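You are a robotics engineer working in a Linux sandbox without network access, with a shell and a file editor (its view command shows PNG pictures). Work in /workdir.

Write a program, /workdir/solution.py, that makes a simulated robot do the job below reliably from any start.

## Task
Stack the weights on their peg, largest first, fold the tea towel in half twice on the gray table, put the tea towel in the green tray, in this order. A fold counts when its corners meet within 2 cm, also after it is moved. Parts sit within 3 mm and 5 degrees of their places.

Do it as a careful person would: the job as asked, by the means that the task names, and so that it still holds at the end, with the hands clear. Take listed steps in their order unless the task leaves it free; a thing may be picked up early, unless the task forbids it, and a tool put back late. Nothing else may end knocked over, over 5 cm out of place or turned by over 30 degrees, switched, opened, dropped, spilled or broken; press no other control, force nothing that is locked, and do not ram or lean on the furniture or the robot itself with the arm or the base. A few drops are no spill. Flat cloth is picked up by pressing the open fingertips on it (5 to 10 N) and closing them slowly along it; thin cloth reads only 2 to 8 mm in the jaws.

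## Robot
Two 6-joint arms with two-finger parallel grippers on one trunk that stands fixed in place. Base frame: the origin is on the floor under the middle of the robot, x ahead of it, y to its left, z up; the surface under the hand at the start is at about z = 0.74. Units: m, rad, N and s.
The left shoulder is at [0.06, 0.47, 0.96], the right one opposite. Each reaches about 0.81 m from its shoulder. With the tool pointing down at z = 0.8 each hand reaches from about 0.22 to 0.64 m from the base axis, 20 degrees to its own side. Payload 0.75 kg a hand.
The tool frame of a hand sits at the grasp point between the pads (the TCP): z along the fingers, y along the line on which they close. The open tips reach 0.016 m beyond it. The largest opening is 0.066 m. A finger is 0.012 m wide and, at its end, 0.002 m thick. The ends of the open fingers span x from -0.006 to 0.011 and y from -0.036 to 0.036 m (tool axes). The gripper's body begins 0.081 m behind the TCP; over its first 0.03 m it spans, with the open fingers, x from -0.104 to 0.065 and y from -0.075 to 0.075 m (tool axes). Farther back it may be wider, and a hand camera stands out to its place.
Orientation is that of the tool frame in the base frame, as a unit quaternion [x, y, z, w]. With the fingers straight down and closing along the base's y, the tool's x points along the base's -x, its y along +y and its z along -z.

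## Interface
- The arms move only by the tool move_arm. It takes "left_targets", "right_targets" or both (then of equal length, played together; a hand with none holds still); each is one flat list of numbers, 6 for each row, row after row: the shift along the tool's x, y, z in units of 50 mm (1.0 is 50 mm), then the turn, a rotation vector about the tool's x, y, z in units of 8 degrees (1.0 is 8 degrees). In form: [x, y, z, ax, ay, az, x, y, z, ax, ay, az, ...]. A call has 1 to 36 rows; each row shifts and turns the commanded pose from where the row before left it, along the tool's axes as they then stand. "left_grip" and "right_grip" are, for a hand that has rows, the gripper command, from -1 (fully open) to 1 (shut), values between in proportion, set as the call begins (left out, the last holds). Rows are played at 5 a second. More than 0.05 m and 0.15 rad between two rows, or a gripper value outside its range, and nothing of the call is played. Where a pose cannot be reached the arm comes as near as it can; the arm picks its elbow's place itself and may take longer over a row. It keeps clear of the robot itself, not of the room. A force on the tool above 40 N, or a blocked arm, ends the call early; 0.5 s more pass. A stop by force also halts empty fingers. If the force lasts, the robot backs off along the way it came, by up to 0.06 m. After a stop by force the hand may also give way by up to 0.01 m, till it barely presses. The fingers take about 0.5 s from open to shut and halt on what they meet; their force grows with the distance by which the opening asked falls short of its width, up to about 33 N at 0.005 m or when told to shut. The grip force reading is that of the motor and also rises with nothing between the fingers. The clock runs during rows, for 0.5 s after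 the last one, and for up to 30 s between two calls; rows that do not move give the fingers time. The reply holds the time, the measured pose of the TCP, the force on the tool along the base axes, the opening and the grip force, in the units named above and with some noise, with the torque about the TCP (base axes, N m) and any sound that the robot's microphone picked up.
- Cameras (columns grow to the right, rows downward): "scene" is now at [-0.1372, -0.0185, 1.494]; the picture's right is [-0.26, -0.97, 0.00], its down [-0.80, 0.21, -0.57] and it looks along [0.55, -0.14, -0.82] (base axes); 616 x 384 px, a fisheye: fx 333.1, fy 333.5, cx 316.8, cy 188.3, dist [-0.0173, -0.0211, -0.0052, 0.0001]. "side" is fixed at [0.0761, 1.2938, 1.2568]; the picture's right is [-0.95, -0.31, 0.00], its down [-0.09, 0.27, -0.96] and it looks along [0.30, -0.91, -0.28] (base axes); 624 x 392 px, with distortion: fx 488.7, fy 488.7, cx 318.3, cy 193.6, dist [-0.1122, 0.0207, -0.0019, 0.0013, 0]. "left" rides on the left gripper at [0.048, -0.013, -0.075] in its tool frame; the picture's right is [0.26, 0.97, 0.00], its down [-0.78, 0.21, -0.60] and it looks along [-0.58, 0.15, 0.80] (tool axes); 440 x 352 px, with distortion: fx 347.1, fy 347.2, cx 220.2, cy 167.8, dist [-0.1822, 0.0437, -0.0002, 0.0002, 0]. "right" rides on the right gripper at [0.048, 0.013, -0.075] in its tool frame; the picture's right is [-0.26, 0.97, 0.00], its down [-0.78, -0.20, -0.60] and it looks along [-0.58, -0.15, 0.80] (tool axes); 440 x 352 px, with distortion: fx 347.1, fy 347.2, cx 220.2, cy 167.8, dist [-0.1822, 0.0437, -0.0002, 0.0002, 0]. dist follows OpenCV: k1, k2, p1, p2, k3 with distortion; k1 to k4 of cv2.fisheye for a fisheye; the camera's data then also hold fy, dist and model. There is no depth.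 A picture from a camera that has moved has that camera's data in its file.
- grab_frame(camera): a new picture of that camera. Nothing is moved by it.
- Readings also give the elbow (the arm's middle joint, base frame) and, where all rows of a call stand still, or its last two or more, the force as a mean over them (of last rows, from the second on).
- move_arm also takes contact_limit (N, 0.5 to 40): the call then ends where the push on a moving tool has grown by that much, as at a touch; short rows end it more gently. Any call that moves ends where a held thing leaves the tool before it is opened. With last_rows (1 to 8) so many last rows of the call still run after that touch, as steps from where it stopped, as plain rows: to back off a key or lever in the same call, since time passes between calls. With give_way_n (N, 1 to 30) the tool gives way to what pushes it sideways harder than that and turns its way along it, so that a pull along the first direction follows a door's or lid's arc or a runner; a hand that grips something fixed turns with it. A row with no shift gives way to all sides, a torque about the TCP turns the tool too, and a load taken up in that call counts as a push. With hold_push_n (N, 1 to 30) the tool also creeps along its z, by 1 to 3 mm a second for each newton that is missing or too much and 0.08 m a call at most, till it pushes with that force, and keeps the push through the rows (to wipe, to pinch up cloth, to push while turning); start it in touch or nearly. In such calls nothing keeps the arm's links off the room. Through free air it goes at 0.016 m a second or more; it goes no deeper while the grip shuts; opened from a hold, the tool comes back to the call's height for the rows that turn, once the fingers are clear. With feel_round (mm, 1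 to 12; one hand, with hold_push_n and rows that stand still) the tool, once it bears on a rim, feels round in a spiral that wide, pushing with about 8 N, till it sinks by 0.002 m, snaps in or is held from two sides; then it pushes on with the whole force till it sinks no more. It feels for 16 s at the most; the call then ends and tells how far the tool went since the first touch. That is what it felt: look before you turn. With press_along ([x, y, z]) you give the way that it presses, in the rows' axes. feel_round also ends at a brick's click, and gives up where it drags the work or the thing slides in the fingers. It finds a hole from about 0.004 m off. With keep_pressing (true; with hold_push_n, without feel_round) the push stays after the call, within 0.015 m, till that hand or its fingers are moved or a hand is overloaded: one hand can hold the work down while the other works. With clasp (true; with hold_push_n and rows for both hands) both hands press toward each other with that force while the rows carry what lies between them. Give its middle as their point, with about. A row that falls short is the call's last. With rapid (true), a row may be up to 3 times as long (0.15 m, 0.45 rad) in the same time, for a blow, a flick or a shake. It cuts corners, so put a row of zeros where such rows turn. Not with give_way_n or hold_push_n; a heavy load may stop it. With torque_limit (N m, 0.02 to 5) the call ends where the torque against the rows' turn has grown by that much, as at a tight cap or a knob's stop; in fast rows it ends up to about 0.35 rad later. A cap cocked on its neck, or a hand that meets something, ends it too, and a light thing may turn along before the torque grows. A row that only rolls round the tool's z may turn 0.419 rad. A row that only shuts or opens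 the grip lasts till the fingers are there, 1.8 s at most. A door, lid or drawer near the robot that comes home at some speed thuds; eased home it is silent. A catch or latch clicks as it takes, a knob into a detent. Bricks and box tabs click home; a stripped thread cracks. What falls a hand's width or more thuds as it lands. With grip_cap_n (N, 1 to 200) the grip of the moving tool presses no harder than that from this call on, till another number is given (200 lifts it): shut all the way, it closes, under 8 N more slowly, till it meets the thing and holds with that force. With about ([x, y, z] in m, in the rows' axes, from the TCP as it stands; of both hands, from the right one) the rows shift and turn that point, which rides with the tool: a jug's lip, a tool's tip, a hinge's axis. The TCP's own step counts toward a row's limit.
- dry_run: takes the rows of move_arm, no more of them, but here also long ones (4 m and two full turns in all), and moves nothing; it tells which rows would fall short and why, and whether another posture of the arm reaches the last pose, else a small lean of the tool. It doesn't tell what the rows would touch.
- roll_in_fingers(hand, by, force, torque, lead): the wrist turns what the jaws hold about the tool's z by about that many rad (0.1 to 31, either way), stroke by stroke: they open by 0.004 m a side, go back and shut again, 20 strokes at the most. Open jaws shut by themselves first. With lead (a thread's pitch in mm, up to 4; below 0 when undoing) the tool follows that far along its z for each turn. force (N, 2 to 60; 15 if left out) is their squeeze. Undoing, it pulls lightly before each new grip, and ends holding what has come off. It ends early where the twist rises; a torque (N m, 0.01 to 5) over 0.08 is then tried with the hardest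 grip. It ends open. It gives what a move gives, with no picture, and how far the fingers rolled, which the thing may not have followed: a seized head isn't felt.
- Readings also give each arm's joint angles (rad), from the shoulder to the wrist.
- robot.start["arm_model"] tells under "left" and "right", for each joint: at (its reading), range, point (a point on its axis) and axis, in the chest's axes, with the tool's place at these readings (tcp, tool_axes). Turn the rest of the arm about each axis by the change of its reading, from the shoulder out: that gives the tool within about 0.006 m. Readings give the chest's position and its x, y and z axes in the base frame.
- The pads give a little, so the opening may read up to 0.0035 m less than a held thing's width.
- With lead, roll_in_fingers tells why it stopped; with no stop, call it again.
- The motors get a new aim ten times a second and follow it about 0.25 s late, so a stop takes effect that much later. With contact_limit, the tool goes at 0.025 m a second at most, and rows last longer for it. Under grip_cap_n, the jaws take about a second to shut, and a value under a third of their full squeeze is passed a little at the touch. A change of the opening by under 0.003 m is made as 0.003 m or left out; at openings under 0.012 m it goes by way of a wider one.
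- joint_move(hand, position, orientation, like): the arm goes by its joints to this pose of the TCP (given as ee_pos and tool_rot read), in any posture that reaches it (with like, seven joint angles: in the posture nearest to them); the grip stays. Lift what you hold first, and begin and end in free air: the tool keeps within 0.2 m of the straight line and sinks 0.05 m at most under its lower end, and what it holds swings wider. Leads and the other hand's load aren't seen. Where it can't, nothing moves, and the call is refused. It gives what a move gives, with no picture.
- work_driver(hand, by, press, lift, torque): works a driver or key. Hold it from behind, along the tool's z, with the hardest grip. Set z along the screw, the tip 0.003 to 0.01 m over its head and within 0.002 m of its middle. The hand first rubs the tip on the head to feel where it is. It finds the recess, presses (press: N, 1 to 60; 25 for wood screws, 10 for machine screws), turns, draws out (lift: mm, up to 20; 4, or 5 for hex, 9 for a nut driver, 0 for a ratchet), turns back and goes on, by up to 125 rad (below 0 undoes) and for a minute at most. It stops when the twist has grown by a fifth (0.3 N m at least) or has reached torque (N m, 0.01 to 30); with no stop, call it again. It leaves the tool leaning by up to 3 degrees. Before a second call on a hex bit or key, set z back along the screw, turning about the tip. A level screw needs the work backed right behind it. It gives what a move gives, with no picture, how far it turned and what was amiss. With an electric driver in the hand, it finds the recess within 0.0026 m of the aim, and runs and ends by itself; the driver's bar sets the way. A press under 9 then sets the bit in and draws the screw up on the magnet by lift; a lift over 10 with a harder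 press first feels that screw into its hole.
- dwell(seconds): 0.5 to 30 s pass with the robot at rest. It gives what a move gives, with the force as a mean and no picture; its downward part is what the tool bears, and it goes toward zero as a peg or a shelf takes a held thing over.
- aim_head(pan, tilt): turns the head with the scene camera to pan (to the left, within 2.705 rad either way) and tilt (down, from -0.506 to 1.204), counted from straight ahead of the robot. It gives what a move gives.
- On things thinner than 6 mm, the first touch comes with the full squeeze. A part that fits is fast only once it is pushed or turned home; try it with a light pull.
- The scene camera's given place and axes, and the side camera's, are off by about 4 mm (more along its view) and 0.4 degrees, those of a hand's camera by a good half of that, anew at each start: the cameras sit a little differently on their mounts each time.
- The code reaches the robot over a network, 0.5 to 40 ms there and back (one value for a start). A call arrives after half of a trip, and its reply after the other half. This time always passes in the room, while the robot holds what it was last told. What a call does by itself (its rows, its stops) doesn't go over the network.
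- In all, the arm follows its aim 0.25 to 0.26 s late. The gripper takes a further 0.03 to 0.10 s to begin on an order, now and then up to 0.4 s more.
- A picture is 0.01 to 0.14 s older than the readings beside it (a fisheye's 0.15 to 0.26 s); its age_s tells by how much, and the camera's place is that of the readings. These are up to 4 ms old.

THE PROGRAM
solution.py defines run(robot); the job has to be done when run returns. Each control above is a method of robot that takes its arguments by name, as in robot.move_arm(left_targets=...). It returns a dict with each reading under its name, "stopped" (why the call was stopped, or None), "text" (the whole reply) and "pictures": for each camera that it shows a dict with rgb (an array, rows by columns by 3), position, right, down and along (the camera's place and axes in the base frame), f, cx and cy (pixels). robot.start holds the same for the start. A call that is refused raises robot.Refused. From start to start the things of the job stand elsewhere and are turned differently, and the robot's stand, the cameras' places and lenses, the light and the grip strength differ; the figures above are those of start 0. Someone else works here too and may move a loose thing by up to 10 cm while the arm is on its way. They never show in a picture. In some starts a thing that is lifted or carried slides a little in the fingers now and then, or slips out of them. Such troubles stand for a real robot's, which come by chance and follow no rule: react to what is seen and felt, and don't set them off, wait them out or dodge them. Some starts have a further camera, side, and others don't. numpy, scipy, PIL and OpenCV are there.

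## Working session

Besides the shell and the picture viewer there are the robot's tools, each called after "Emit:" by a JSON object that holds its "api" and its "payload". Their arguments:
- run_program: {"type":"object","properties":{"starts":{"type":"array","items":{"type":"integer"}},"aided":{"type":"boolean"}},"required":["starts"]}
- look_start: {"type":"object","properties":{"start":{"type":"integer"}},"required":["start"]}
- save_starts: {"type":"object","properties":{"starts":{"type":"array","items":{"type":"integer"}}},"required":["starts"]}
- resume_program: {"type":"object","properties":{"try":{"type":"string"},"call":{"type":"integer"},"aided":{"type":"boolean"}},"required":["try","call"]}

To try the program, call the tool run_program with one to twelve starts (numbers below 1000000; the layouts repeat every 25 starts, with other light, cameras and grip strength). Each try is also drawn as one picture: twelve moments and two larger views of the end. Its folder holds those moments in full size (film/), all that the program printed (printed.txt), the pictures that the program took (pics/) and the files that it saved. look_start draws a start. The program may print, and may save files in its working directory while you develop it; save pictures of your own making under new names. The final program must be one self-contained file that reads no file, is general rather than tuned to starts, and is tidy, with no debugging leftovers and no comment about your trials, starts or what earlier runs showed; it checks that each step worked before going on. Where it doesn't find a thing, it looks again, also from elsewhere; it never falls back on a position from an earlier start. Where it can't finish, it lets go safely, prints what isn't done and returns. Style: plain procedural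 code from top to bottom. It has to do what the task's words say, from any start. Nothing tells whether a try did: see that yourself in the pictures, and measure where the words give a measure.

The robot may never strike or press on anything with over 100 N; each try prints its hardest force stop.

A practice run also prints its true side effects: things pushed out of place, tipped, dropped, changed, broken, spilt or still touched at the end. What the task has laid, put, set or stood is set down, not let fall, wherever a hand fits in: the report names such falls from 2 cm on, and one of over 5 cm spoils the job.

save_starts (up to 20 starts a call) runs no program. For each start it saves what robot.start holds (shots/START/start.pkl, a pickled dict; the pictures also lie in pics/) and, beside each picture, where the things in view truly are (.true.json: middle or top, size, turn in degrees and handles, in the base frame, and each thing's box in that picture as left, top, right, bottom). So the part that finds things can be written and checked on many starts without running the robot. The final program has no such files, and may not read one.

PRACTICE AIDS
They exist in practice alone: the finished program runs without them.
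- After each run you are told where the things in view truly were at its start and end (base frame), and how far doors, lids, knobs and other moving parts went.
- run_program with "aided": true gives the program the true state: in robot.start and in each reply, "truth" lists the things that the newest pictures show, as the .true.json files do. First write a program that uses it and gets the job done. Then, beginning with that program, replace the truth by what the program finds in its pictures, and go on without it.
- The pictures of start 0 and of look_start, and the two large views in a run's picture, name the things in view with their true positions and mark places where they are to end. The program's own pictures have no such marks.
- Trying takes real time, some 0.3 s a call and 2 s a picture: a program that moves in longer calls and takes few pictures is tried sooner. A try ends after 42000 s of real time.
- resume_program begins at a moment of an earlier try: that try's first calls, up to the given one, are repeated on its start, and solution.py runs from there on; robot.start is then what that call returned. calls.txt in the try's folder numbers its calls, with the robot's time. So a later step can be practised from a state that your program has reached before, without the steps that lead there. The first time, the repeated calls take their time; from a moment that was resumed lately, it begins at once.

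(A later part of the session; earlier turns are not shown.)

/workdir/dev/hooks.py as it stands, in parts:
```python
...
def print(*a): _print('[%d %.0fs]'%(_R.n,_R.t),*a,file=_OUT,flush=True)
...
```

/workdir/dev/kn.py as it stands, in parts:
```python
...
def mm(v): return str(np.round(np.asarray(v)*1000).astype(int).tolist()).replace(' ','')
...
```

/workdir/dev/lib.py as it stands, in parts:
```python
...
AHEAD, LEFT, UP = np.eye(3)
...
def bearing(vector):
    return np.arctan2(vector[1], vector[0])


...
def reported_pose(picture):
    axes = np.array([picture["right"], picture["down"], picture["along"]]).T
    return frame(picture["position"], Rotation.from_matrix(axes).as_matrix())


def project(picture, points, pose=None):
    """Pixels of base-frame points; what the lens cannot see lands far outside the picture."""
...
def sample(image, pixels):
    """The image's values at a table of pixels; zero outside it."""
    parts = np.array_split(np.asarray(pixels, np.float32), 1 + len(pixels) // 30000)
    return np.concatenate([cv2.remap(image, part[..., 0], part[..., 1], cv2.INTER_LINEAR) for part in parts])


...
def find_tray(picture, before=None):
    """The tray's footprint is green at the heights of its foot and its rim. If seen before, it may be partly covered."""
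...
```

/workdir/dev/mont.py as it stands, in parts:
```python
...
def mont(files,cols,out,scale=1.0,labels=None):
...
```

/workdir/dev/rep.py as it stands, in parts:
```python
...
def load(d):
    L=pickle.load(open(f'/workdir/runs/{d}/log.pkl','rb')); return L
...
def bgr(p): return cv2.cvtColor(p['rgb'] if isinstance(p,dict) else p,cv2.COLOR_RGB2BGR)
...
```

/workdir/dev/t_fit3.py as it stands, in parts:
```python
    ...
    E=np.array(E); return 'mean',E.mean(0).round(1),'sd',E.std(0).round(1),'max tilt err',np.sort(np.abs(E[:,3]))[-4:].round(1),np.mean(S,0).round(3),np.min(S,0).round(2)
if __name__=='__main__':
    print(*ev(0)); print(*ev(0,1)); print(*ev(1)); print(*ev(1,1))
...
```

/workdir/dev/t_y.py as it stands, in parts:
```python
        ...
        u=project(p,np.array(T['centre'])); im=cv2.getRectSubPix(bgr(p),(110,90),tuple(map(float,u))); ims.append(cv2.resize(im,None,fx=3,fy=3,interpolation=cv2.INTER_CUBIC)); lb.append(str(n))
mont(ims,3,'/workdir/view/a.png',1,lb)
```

Emit:
{"api": "run_program", "payload": {"starts": [126,128,129,131,132,136,137,141,143,144,145,147]}}

```text
start 126: the program ran to its end; ended at 445 s after 302 calls; force stops 0; side effects: none; picture: runs/046_start126/film.png
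truly, at the start (base frame, m): peg stand middle [0.58, 0.302, 0.795], turned -16.0 degrees; blue pattern weight middle [0.6, 0.478, 0.756], turned -153.0 degrees; orange pattern weight middle [0.442, 0.308, 0.756], turned 13.0 degrees; purple pattern weight middle [0.294, 0.455, 0.754], turned -32.0 degrees; yellow pattern weight middle [0.428, 0.407, 0.756], turned 138.0 degrees; red pattern weight middle [0.51, 0.441, 0.756], turned -159.0 degrees; tea towel middle [0.471, 0.047, 0.741], its own corners [[0.309, 0.277, 0.741], [0.312, -0.166, 0.741], [0.627, -0.176, 0.742], [0.625, 0.268, 0.741]], 100% lying open; gray table top [0.632, -0.13, 0.74], turned 90.0 degrees; linen tray top [0.492, -0.333, 0.744], turned -97.0 degrees; weights board middle [0.452, 0.395, 0.744], turned 90.0 degrees
truly, at the end (base frame, m): peg stand middle [0.574, 0.342, 0.795], turned -15.0 degrees; blue pattern weight middle [0.573, 0.342, 0.768], turned -167.0 degrees; orange pattern weight middle [0.574, 0.341, 0.782], turned 22.0 degrees; purple pattern weight middle [0.574, 0.341, 0.796], turned -175.0 degrees; yellow pattern weight middle [0.574, 0.341, 0.81], turned 133.0 degrees; red pattern weight middle [0.574, 0.342, 0.824], turned -178.0 degrees; tea towel middle [0.491, -0.334, 0.75], its own corners [[0.427, -0.217, 0.745], [0.426, -0.23, 0.748], [0.412, -0.231, 0.751], [0.425, -0.231, 0.745]], 26% lying open; gray table top [0.632, -0.13, 0.74], turned 90.0 degrees; linen tray top [0.492, -0.333, 0.744], turned -97.0 degrees; weights board middle [0.452, 0.395, 0.744], turned 90.0 degrees
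The weights are stacked and the folded tea towel lies in the tray.

start 128: the program ran to its end; ended at 438 s after 293 calls; force stops 0; side effects: none; picture: runs/046_start128/film.png
truly, at the start (base frame, m): peg stand middle [0.63, 0.335, 0.794], turned -138.0 degrees; blue pattern weight middle [0.367, 0.374, 0.756], turned 94.0 degrees; orange pattern weight middle [0.479, 0.32, 0.756], turned -124.0 degrees; purple pattern weight middle [0.405, 0.263, 0.756], turned 148.0 degrees; yellow pattern weight middle [0.306, 0.295, 0.752], turned -94.0 degrees; red pattern weight middle [0.443, 0.414, 0.756], turned 167.0 degrees; tea towel middle [0.441, -0.005, 0.741], its own corners [[0.273, 0.22, 0.741], [0.288, -0.223, 0.741], [0.603, -0.223, 0.742], [0.589, 0.219, 0.741]], 100% lying open; gray table top [0.632, -0.18, 0.74], turned 90.0 degrees; linen tray top [0.568, -0.406, 0.744], turned -78.0 degrees; weights board middle [0.47, 0.336, 0.744], turned 94.0 degrees
truly, at the end (base frame, m): peg stand middle [0.598, 0.331, 0.795], turned -141.0 degrees; blue pattern weight middle [0.599, 0.332, 0.768], turned 80.0 degrees; orange pattern weight middle [0.598, 0.332, 0.782], turned -123.0 degrees; purple pattern weight middle [0.598, 0.331, 0.796], turned 165.0 degrees; yellow pattern weight middle [0.597, 0.331, 0.81], turned 57.0 degrees; red pattern weight middle [0.598, 0.33, 0.824], turned 163.0 degrees; tea towel middle [0.571, -0.402, 0.749], its own corners [[0.466, -0.317, 0.745], [0.472, -0.327, 0.749], [0.465, -0.323, 0.751], [0.47, -0.333, 0.745]], 26% lying open; gray table top [0.632, -0.18, 0.74], turned 90.0 degrees; linen tray top [0.568, -0.406, 0.744], turned -78.0 degrees
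The weights are stacked and the folded tea towel lies in the tray.

start 129: the program ran to its end; ended at 435 s after 299 calls; force stops 0; side effects: none; picture: runs/046_start129/film.png
truly, at the start (base frame, m): peg stand middle [0.601, 0.235, 0.795], turned -173.0 degrees; blue pattern weight middle [0.33, 0.34, 0.756], turned 20.0 degrees; orange pattern weight middle [0.441, 0.261, 0.756], turned -120.0 degrees; purple pattern weight middle [0.333, 0.24, 0.756], turned 56.0 degrees; yellow pattern weight middle [0.521, 0.309, 0.756], turned -160.0 degrees; red pattern weight middle [0.606, 0.359, 0.756], turned 78.0 degrees; tea towel middle [0.482, -0.069, 0.741], its own corners [[0.319, 0.16, 0.741], [0.324, -0.283, 0.741], [0.639, -0.29, 0.742], [0.635, 0.152, 0.741]], 100% lying open; gray table top [0.632, -0.23, 0.74], turned 90.0 degrees; linen tray top [0.562, -0.475, 0.744], turned -83.0 degrees
truly, at the end (base frame, m): peg stand middle [0.601, 0.237, 0.795], turned -173.0 degrees; blue pattern weight middle [0.6, 0.238, 0.768], turned 75.0 degrees; orange pattern weight middle [0.6, 0.238, 0.782], turned -113.0 degrees; purple pattern weight middle [0.6, 0.238, 0.796], turned 73.0 degrees; yellow pattern weight middle [0.6, 0.238, 0.81], turned -151.0 degrees; red pattern weight middle [0.6, 0.237, 0.824], turned 67.0 degrees; tea towel middle [0.57, -0.48, 0.748], its own corners [[0.486, -0.372, 0.745], [0.488, -0.385, 0.749], [0.479, -0.386, 0.751], [0.486, -0.388, 0.745]], 27% lying open; gray table top [0.632, -0.23, 0.74], turned 90.0 degrees; linen tray top [0.562, -0.475, 0.744], turned -83.0 degrees; green tray middle [0.562, -0.475, 0.755], turned -83.0 degrees
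The weights are stacked and the folded tea towel lies in the tray.

start 131: the program ran to its end; ended at 443 s after 306 calls; force stops 0; side effects: none; picture: runs/046_start131/film.png
truly, at the start (base frame, m): peg stand middle [0.615, 0.306, 0.792], turned -143.0 degrees; blue pattern weight middle [0.396, 0.423, 0.756], turned 66.0 degrees; orange pattern weight middle [0.461, 0.315, 0.756], turned -173.0 degrees; purple pattern weight middle [0.288, 0.399, 0.754], turned 76.0 degrees; yellow pattern weight middle [0.573, 0.448, 0.756], turned -101.0 degrees; red pattern weight middle [0.506, 0.415, 0.756], turned -159.0 degrees; tea towel middle [0.471, 0.047, 0.741], its own corners [[0.309, 0.277, 0.741], [0.311, -0.167, 0.741], [0.627, -0.176, 0.742], [0.625, 0.267, 0.741]], 100% lying open; gray table top [0.632, -0.13, 0.74], turned 90.0 degrees; linen tray top [0.578, -0.355, 0.744], turned -109.0 degrees; weights board middle [0.444, 0.391, 0.744], turned 91.0 degrees
truly, at the end (base frame, m): peg stand middle [0.579, 0.327, 0.795], turned -145.0 degrees; blue pattern weight middle [0.579, 0.327, 0.768], turned 58.0 degrees; orange pattern weight middle [0.579, 0.328, 0.782], turned -166.0 degrees; purple pattern weight middle [0.579, 0.326, 0.796], turned -140.0 degrees; yellow pattern weight middle [0.579, 0.327, 0.81], turned -114.0 degrees; red pattern weight middle [0.579, 0.327, 0.824], turned 175.0 degrees; tea towel middle [0.585, -0.354, 0.748], its own corners [[0.531, -0.228, 0.746], [0.532, -0.238, 0.749], [0.524, -0.239, 0.751], [0.538, -0.242, 0.745]], 27% lying open; gray table top [0.632, -0.13, 0.74], turned 90.0 degrees; linen tray top [0.578, -0.355, 0.744], turned -109.0 degrees; weights board middle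 [0.444, 0.391, 0.744], turned 91.0 degrees
The weights are stacked and the folded tea towel lies in the tray.

start 132: the program ran to its end; ended at 507 s after 336 calls; force stops 0; side effects: none; picture: runs/046_start132/film.png
truly, at the start (base frame, m): peg stand middle [0.614, 0.397, 0.793], turned 98.0 degrees; blue pattern weight middle [0.425, 0.473, 0.756], turned -80.0 degrees; orange pattern weight middle [0.384, 0.398, 0.756], turned 10.0 degrees; purple pattern weight middle [0.352, 0.485, 0.756], turned -63.0 degrees; yellow pattern weight middle [0.486, 0.329, 0.752], turned 12.0 degrees; red pattern weight middle [0.546, 0.526, 0.756], turned 92.0 degrees; tea towel middle [0.471, 0.097, 0.741], its own corners [[0.309, 0.327, 0.741], [0.311, -0.117, 0.741], [0.627, -0.126, 0.742], [0.625, 0.317, 0.741]], 100% lying open; gray table top [0.632, -0.08, 0.74], turned 90.0 degrees; linen tray top [0.494, -0.308, 0.744], turned -109.0 degrees; weights board middle [0.447, 0.437, 0.744], turned 92.0 degrees
truly, at the end (base frame, m): peg stand middle [0.574, 0.398, 0.795], turned 98.0 degrees; blue pattern weight middle [0.574, 0.397, 0.768], turned -82.0 degrees; orange pattern weight middle [0.574, 0.397, 0.782], turned 15.0 degrees; purple pattern weight middle [0.574, 0.397, 0.796], turned -116.0 degrees; yellow pattern weight middle [0.574, 0.397, 0.81], turned -90.0 degrees; red pattern weight middle [0.575, 0.398, 0.824], turned 76.0 degrees; tea towel middle [0.498, -0.303, 0.749], its own corners [[0.46, -0.174, 0.746], [0.457, -0.182, 0.749], [0.445, -0.182, 0.751], [0.458, -0.185, 0.745]], 27% lying open; gray table top [0.632, -0.08, 0.74], turned 90.0 degrees; linen tray top [0.494, -0.308, 0.744], turned -109.0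 degrees; weights board middle [0.447, 0.437, 0.744], turned 92.0 degrees
The weights are stacked and the folded tea towel lies in the tray.

start 136: the program ran to its end; ended at 435 s after 297 calls; force stops 0; side effects: none; picture: runs/046_start136/film.png
truly, at the start (base frame, m): peg stand middle [0.39, 0.308, 0.795], turned -174.0 degrees; blue pattern weight middle [0.549, 0.372, 0.756], turned 79.0 degrees; orange pattern weight middle [0.292, 0.282, 0.753], turned 88.0 degrees; purple pattern weight middle [0.522, 0.444, 0.756], turned 96.0 degrees; yellow pattern weight middle [0.381, 0.467, 0.756], turned 126.0 degrees; red pattern weight middle [0.452, 0.431, 0.756], turned 19.0 degrees; tea towel middle [0.421, 0.047, 0.741], its own corners [[0.259, 0.277, 0.741], [0.261, -0.167, 0.741], [0.577, -0.176, 0.742], [0.575, 0.267, 0.741]], 100% lying open; gray table top [0.582, -0.13, 0.74], turned 90.0 degrees; linen tray top [0.44, -0.371, 0.744], turned -74.0 degrees; weights board middle [0.402, 0.395, 0.744], turned 90.0 degrees
truly, at the end (base frame, m): peg stand middle [0.39, 0.333, 0.795], turned -175.0 degrees; blue pattern weight middle [0.39, 0.334, 0.768], turned 68.0 degrees; orange pattern weight middle [0.389, 0.333, 0.782], turned 127.0 degrees; purple pattern weight middle [0.39, 0.333, 0.796], turned 76.0 degrees; yellow pattern weight middle [0.389, 0.333, 0.81], turned 95.0 degrees; red pattern weight middle [0.389, 0.333, 0.824], turned 2.0 degrees; tea towel middle [0.44, -0.369, 0.748], its own corners [[0.343, -0.273, 0.745], [0.349, -0.282, 0.749], [0.346, -0.279, 0.752], [0.344, -0.291, 0.745]], 27% lying open; gray table top [0.582, -0.13, 0.74], turned 90.0 degrees; linen tray top [0.44, -0.371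, 0.744], turned -74.0 degrees; weights board middle [0.402, 0.395, 0.744], turned 90.0 degrees; green tray middle [0.44, -0.371, 0.755], turned -74.0 degrees
The weights are stacked and the folded tea towel lies in the tray.

start 137: the program ran to its end; ended at 559 s after 367 calls; force stops 0; side effects: none; picture: runs/046_start137/film.png
truly, at the start (base frame, m): peg stand middle [0.652, 0.342, 0.793], turned 28.0 degrees; blue pattern weight middle [0.345, 0.386, 0.756], turned -30.0 degrees; orange pattern weight middle [0.475, 0.317, 0.756], turned -153.0 degrees; purple pattern weight middle [0.536, 0.41, 0.756], turned -98.0 degrees; yellow pattern weight middle [0.332, 0.3, 0.755], turned -79.0 degrees; red pattern weight middle [0.411, 0.282, 0.752], turned 14.0 degrees; tea towel middle [0.521, 0.047, 0.741], its own corners [[0.359, 0.277, 0.741], [0.362, -0.166, 0.741], [0.677, -0.175, 0.742], [0.675, 0.268, 0.741]], 100% lying open; gray table top [0.682, -0.13, 0.74], turned 90.0 degrees; linen tray top [0.616, -0.373, 0.744], turned -103.0 degrees; weights board middle [0.483, 0.393, 0.744], turned 92.0 degrees
truly, at the end (base frame, m): peg stand middle [0.618, 0.344, 0.795], turned 25.0 degrees; blue pattern weight middle [0.617, 0.344, 0.768], turned -69.0 degrees; orange pattern weight middle [0.617, 0.344, 0.782], turned -145.0 degrees; purple pattern weight middle [0.617, 0.344, 0.796], turned -85.0 degrees; yellow pattern weight middle [0.617, 0.345, 0.81], turned 77.0 degrees; red pattern weight middle [0.617, 0.344, 0.824], turned -66.0 degrees; tea towel middle [0.616, -0.378, 0.749], its own corners [[0.538, -0.268, 0.745], [0.547, -0.273, 0.749], [0.538, -0.273, 0.751], [0.536, -0.283, 0.745]], 26%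 lying open; gray table top [0.682, -0.13, 0.74], turned 90.0 degrees; linen tray top [0.616, -0.373, 0.744], turned -103.0 degrees; weights board middle [0.483, 0.393, 0.744], turned 92.0 degrees
The weights are stacked and the folded tea towel lies in the tray.

start 141: the program ran to its end; ended at 486 s after 343 calls; force stops 0; side effects: none; picture: runs/046_start141/film.png
truly, at the start (base frame, m): peg stand middle [0.615, 0.343, 0.793], turned 163.0 degrees; blue pattern weight middle [0.293, 0.385, 0.754], turned 150.0 degrees; orange pattern weight middle [0.488, 0.294, 0.756], turned 98.0 degrees; purple pattern weight middle [0.285, 0.233, 0.747], turned 142.0 degrees; yellow pattern weight middle [0.381, 0.373, 0.756], turned -18.0 degrees; red pattern weight middle [0.499, 0.365, 0.756], turned 148.0 degrees; tea towel middle [0.471, -0.003, 0.741], its own corners [[0.309, 0.227, 0.741], [0.311, -0.217, 0.741], [0.627, -0.226, 0.742], [0.625, 0.217, 0.741]], 100% lying open; gray table top [0.632, -0.18, 0.74], turned 90.0 degrees; linen tray top [0.599, -0.422, 0.744], turned -93.0 degrees; weights board middle [0.452, 0.345, 0.744], turned 90.0 degrees
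truly, at the end (base frame, m): peg stand middle [0.579, 0.342, 0.795], turned 162.0 degrees; blue pattern weight middle [0.578, 0.341, 0.768], turned -65.0 degrees; orange pattern weight middle [0.579, 0.343, 0.782], turned 132.0 degrees; purple pattern weight middle [0.579, 0.342, 0.796], turned 105.0 degrees; yellow pattern weight middle [0.58, 0.342, 0.81], turned -16.0 degrees; red pattern weight middle [0.578, 0.342, 0.824], turned 147.0 degrees; tea towel middle [0.61, -0.43, 0.748], its own corners [[0.551, -0.306, 0.745], [0.556, -0.315, 0.749], [0.548, -0.315, 0.751], [0.553, -0.319, 0.745]], 27% lying open; gray table top [0.632, -0.18, 0.74], turned 90.0 degrees; linen tray top [0.599, -0.422, 0.744], turned -93.0 degrees; weights board middle [0.452, 0.345, 0.744], turned 90.0 degrees
The weights are stacked and the folded tea towel lies in the tray.

start 143: the program ran to its end; ended at 563 s after 382 calls; force stops 0; side effects: none; picture: runs/046_start143/film.png
truly, at the start (base frame, m): peg stand middle [0.617, 0.402, 0.793], turned -54.0 degrees; blue pattern weight middle [0.306, 0.373, 0.756], turned -26.0 degrees; orange pattern weight middle [0.439, 0.3, 0.756], turned 90.0 degrees; purple pattern weight middle [0.3, 0.244, 0.754], turned 97.0 degrees; yellow pattern weight middle [0.423, 0.403, 0.756], turned -178.0 degrees; red pattern weight middle [0.464, 0.233, 0.747], turned -128.0 degrees; tea towel middle [0.471, -0.003, 0.741], its own corners [[0.309, 0.227, 0.741], [0.312, -0.216, 0.741], [0.627, -0.226, 0.742], [0.625, 0.218, 0.741]], 100% lying open; gray table top [0.632, -0.18, 0.74], turned 90.0 degrees; linen tray top [0.521, -0.4, 0.744], turned -86.0 degrees; weights board middle [0.454, 0.345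, 0.744], turned 90.0 degrees
truly, at the end (base frame, m): peg stand middle [0.582, 0.399, 0.795], turned -55.0 degrees; blue pattern weight middle [0.581, 0.399, 0.768], turned -73.0 degrees; orange pattern weight middle [0.581, 0.399, 0.782], turned 86.0 degrees; purple pattern weight middle [0.583, 0.399, 0.796], turned 88.0 degrees; yellow pattern weight middle [0.582, 0.399, 0.81], turned 155.0 degrees; red pattern weight middle [0.582, 0.399, 0.824], turned 136.0 degrees; tea towel middle [0.523, -0.401, 0.748], its own corners [[0.43, -0.303, 0.745], [0.437, -0.311, 0.748], [0.426, -0.315, 0.751], [0.431, -0.317, 0.745]], 27% lying open; gray table top [0.632, -0.18, 0.74], turned 90.0 degrees; linen tray top [0.521, -0.4, 0.744], turned -86.0 degrees; green tray middle [0.521, -0.4, 0.755], turned -86.0 degrees; weights board middle [0.454, 0.345, 0.744], turned 90.0 degrees
The weights are stacked and the folded tea towel lies in the tray.

start 144: the program ran to its end; ended at 494 s after 343 calls; force stops 0; side effects: none; picture: runs/046_start144/film.png
truly, at the start (base frame, m): peg stand middle [0.601, 0.329, 0.795], turned -34.0 degrees; blue pattern weight middle [0.326, 0.388, 0.756], turned -156.0 degrees; orange pattern weight middle [0.455, 0.302, 0.756], turned 27.0 degrees; purple pattern weight middle [0.448, 0.423, 0.756], turned 86.0 degrees; yellow pattern weight middle [0.558, 0.423, 0.756], turned 2.0 degrees; red pattern weight middle [0.619, 0.441, 0.756], turned -167.0 degrees; tea towel middle [0.458, 0.031, 0.741], its own corners [[0.296, 0.26, 0.741], [0.299, -0.182, 0.741], [0.614, -0.191, 0.742], [0.612, 0.251, 0.741]], 100% lying open; gray table top [0.632, -0.13, 0.74], turned 90.0 degrees; linen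 tray top [0.507, -0.336, 0.744], turned -92.0 degrees; weights board middle [0.472, 0.388, 0.744], turned 86.0 degrees
truly, at the end (base frame, m): peg stand middle [0.601, 0.329, 0.795], turned -34.0 degrees; blue pattern weight middle [0.6, 0.328, 0.768], turned 142.0 degrees; orange pattern weight middle [0.601, 0.329, 0.782], turned 34.0 degrees; purple pattern weight middle [0.6, 0.329, 0.796], turned 78.0 degrees; yellow pattern weight middle [0.601, 0.329, 0.81], turned -15.0 degrees; red pattern weight middle [0.601, 0.329, 0.824], turned -179.0 degrees; tea towel middle [0.506, -0.309, 0.75], its own corners [[0.427, -0.202, 0.766], [0.429, -0.219, 0.75], [0.42, -0.218, 0.752], [0.427, -0.206, 0.746]], 26% lying open; gray table top [0.632, -0.13, 0.74], turned 90.0 degrees; linen tray top [0.507, -0.336, 0.744], turned -92.0 degrees; weights board middle [0.472, 0.388, 0.744], turned 86.0 degrees
Not done: putting the tea towel in the tray (the towel does not lie within the tray).

start 145: the program ran to its end; ended at 506 s after 350 calls; force stops 0; side effects: none; picture: runs/046_start145/film.png
truly, at the start (base frame, m): peg stand middle [0.614, 0.311, 0.793], turned 138.0 degrees; blue pattern weight middle [0.293, 0.388, 0.754], turned 72.0 degrees; orange pattern weight middle [0.437, 0.3, 0.756], turned 90.0 degrees; purple pattern weight middle [0.29, 0.274, 0.753], turned 117.0 degrees; yellow pattern weight middle [0.416, 0.438, 0.756], turned 159.0 degrees; red pattern weight middle [0.511, 0.309, 0.756], turned -88.0 degrees; tea towel middle [0.504, -0.004, 0.741], its own corners [[0.337, 0.222, 0.741], [0.35, -0.221, 0.741], [0.665, -0.223, 0.742], [0.653, 0.22, 0.741]], 100% lying open; gray table top [0.632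, -0.18, 0.74], turned 90.0 degrees; linen tray top [0.558, -0.444, 0.744], turned -96.0 degrees; weights board middle [0.452, 0.345, 0.744], turned 90.0 degrees
truly, at the end (base frame, m): peg stand middle [0.583, 0.309, 0.795], turned 137.0 degrees; blue pattern weight middle [0.583, 0.309, 0.768], turned -149.0 degrees; orange pattern weight middle [0.584, 0.309, 0.782], turned 93.0 degrees; purple pattern weight middle [0.583, 0.309, 0.796], turned -95.0 degrees; yellow pattern weight middle [0.583, 0.309, 0.81], turned 147.0 degrees; red pattern weight middle [0.583, 0.31, 0.824], turned -75.0 degrees; tea towel middle [0.557, -0.441, 0.749], its own corners [[0.489, -0.326, 0.745], [0.492, -0.335, 0.749], [0.485, -0.33, 0.751], [0.487, -0.34, 0.745]], 26% lying open; gray table top [0.632, -0.18, 0.74], turned 90.0 degrees; linen tray top [0.558, -0.444, 0.744], turned -96.0 degrees; green tray middle [0.558, -0.444, 0.755], turned -96.0 degrees
The weights are stacked and the folded tea towel lies in the tray.

start 147: the program ran to its end; ended at 454 s after 316 calls; force stops 0; side effects: none; picture: runs/046_start147/film.png
truly, at the start (base frame, m): peg stand middle [0.6, 0.307, 0.795], turned -117.0 degrees; blue pattern weight middle [0.387, 0.432, 0.756], turned 123.0 degrees; orange pattern weight middle [0.487, 0.35, 0.756], turned 90.0 degrees; purple pattern weight middle [0.354, 0.337, 0.756], turned -51.0 degrees; yellow pattern weight middle [0.498, 0.414, 0.756], turned 54.0 degrees; red pattern weight middle [0.605, 0.471, 0.756], turned 175.0 degrees; tea towel middle [0.521, 0.047, 0.741], its own corners [[0.359, 0.277, 0.741], [0.362, -0.166, 0.741], [0.677, -0.175, 0.742], [0.675, 0.268, 0.741]], 100% lying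 open; gray table top [0.682, -0.13, 0.74], turned 90.0 degrees; linen tray top [0.562, -0.393, 0.744], turned -106.0 degrees; weights board middle [0.502, 0.395, 0.744], turned 90.0 degrees
truly, at the end (base frame, m): peg stand middle [0.598, 0.345, 0.795], turned -116.0 degrees; blue pattern weight middle [0.598, 0.346, 0.768], turned 116.0 degrees; orange pattern weight middle [0.597, 0.345, 0.782], turned 94.0 degrees; purple pattern weight middle [0.597, 0.345, 0.796], turned -35.0 degrees; yellow pattern weight middle [0.598, 0.346, 0.81], turned 78.0 degrees; red pattern weight middle [0.598, 0.346, 0.824], turned 165.0 degrees; tea towel middle [0.562, -0.392, 0.749], its own corners [[0.511, -0.265, 0.745], [0.514, -0.276, 0.749], [0.505, -0.274, 0.751], [0.508, -0.28, 0.745]], 26% lying open; gray table top [0.682, -0.13, 0.74], turned 90.0 degrees; linen tray top [0.562, -0.393, 0.744], turned -106.0 degrees; weights board middle [0.501, 0.394, 0.744], turned 90.0 degrees
The weights are stacked and the folded tea towel lies in the tray.
```

```bash
cd /workdir; ls runs/046_start144 runs/046_start144/film; ls runs/046_start144/pics | grep -v json | tail -14 | tr '\n' ' '; tail -32 runs/046_start144/calls.txt | tr '\n' ';'; cat runs/046_start144/pics/$(ls runs/046_start144/pics | grep json | tail -1) | cut -c1-600
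```

```text
runs/046_start144:
calls.txt
film
film.png
pics
printed.txt
solution.py

runs/046_start144/film:
00_0s.png
01_31s.png
02_57s.png
03_79s.png
04_118s.png
05_173s.png
06_241s.png
07_338s.png
08_434s.png
09_445s.png
10_478s.png
11_494s.png
314_left.png 316_left.png 319_left.png 321_scene.png 323_scene.png 350_scene.png 351_scene.png 353_left.png 355_scene.png 361_scene.png 363_scene.png 376_scene.png 378_scene.png 383_scene.png 312 441.1 s grab_frame;313 444.5 s move_arm;314 444.6 s grab_frame;315 447.4 s move_arm;316 448.3 s move_arm;317 449.2 s move_arm;318 450.3 s move_arm;319 453.3 s move_arm;320 453.3 s grab_frame;321 457.1 s move_arm;322 457.1 s grab_frame;323 461.4 s move_arm;324 463.3 s move_arm;325 464.3 s move_arm;326 465.2 s move_arm;327 466.1 s move_arm;328 467.2 s move_arm;329 468.1 s move_arm;330 474.8 s move_arm;331 475.7 s move_arm;332 476.6 s move_arm;333 477.5 s move_arm;334 478.2 s move_arm;335 478.2 s grab_frame;336 483.6 s move_arm;337 483.6 s grab_frame;338 485.9 s move_arm;339 487.2 s move_arm;340 489.3 s move_arm;341 492.5 s move_arm;342 492.5 s grab_frame;343 493.9 s move_arm;{"position": [-0.1296, 0.0001, 1.5006], "right": [0.0004, -1.0, 0.0], "down": [-0.7707, -0.0003, -0.6372], "along": [0.6372, 0.0002, -0.7707], "f": 333.1, "cx": 316.8, "cy": 188.3, "fy": 333.5, "dist": [-0.0173, -0.0211, -0.0052, 0.0001], "model": "fisheye", "age_s": 0.234}
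```

```bash
cd /workdir/dev && cat > up.py <<'EOF'
# up.py RUN_startS n1,n2,.. x y : top views (reported pose) of an unaided run's scene pictures
from kn import *
import json
def upic(r,n,cam='scene'):
    f=f'/workdir/runs/{r}/pics/{int(n):03d}_{cam}'; p=json.load(open(f+'.json')); p['rgb']=cv2.cvtColor(cv2.imread(f+'.png'),cv2.COLOR_BGR2RGB); p['pose']=reported_pose(p); return p
if __name__=='__main__':
    c=np.array([*map(float,sys.argv[3:5]),.75]); ims=[]; t=None; lib.print=lambda *a:0
    for n in sys.argv[2].split(','):
        p=upic(sys.argv[1],n); g=c+np.arange(.27,-.27,-.0015)[None,:,None]*LEFT+np.arange(.22,-.22,-.0015)[:,None,None]*AHEAD
        im=sample(bgr(p),project(p,g)); ims.append(im); t=find_tray(p,t); print(n,t and mm(t['middle']),np.degrees(bearing(t['axis'])).round())
    mont(ims,3,'/workdir/view/a.png',1,sys.argv[2].split(','))
EOF
python3 up.py 046_start144 355,361,363,376,378,383 .45 -.25
```

```text
355 [517,-336,740] -90.0
361 [513,-337,740] -90.0
363 [514,-336,740] -90.0
376 [513,-336,740] -90.0
378 [512,-358,740] -93.0
383 [514,-341,740] -90.0
```

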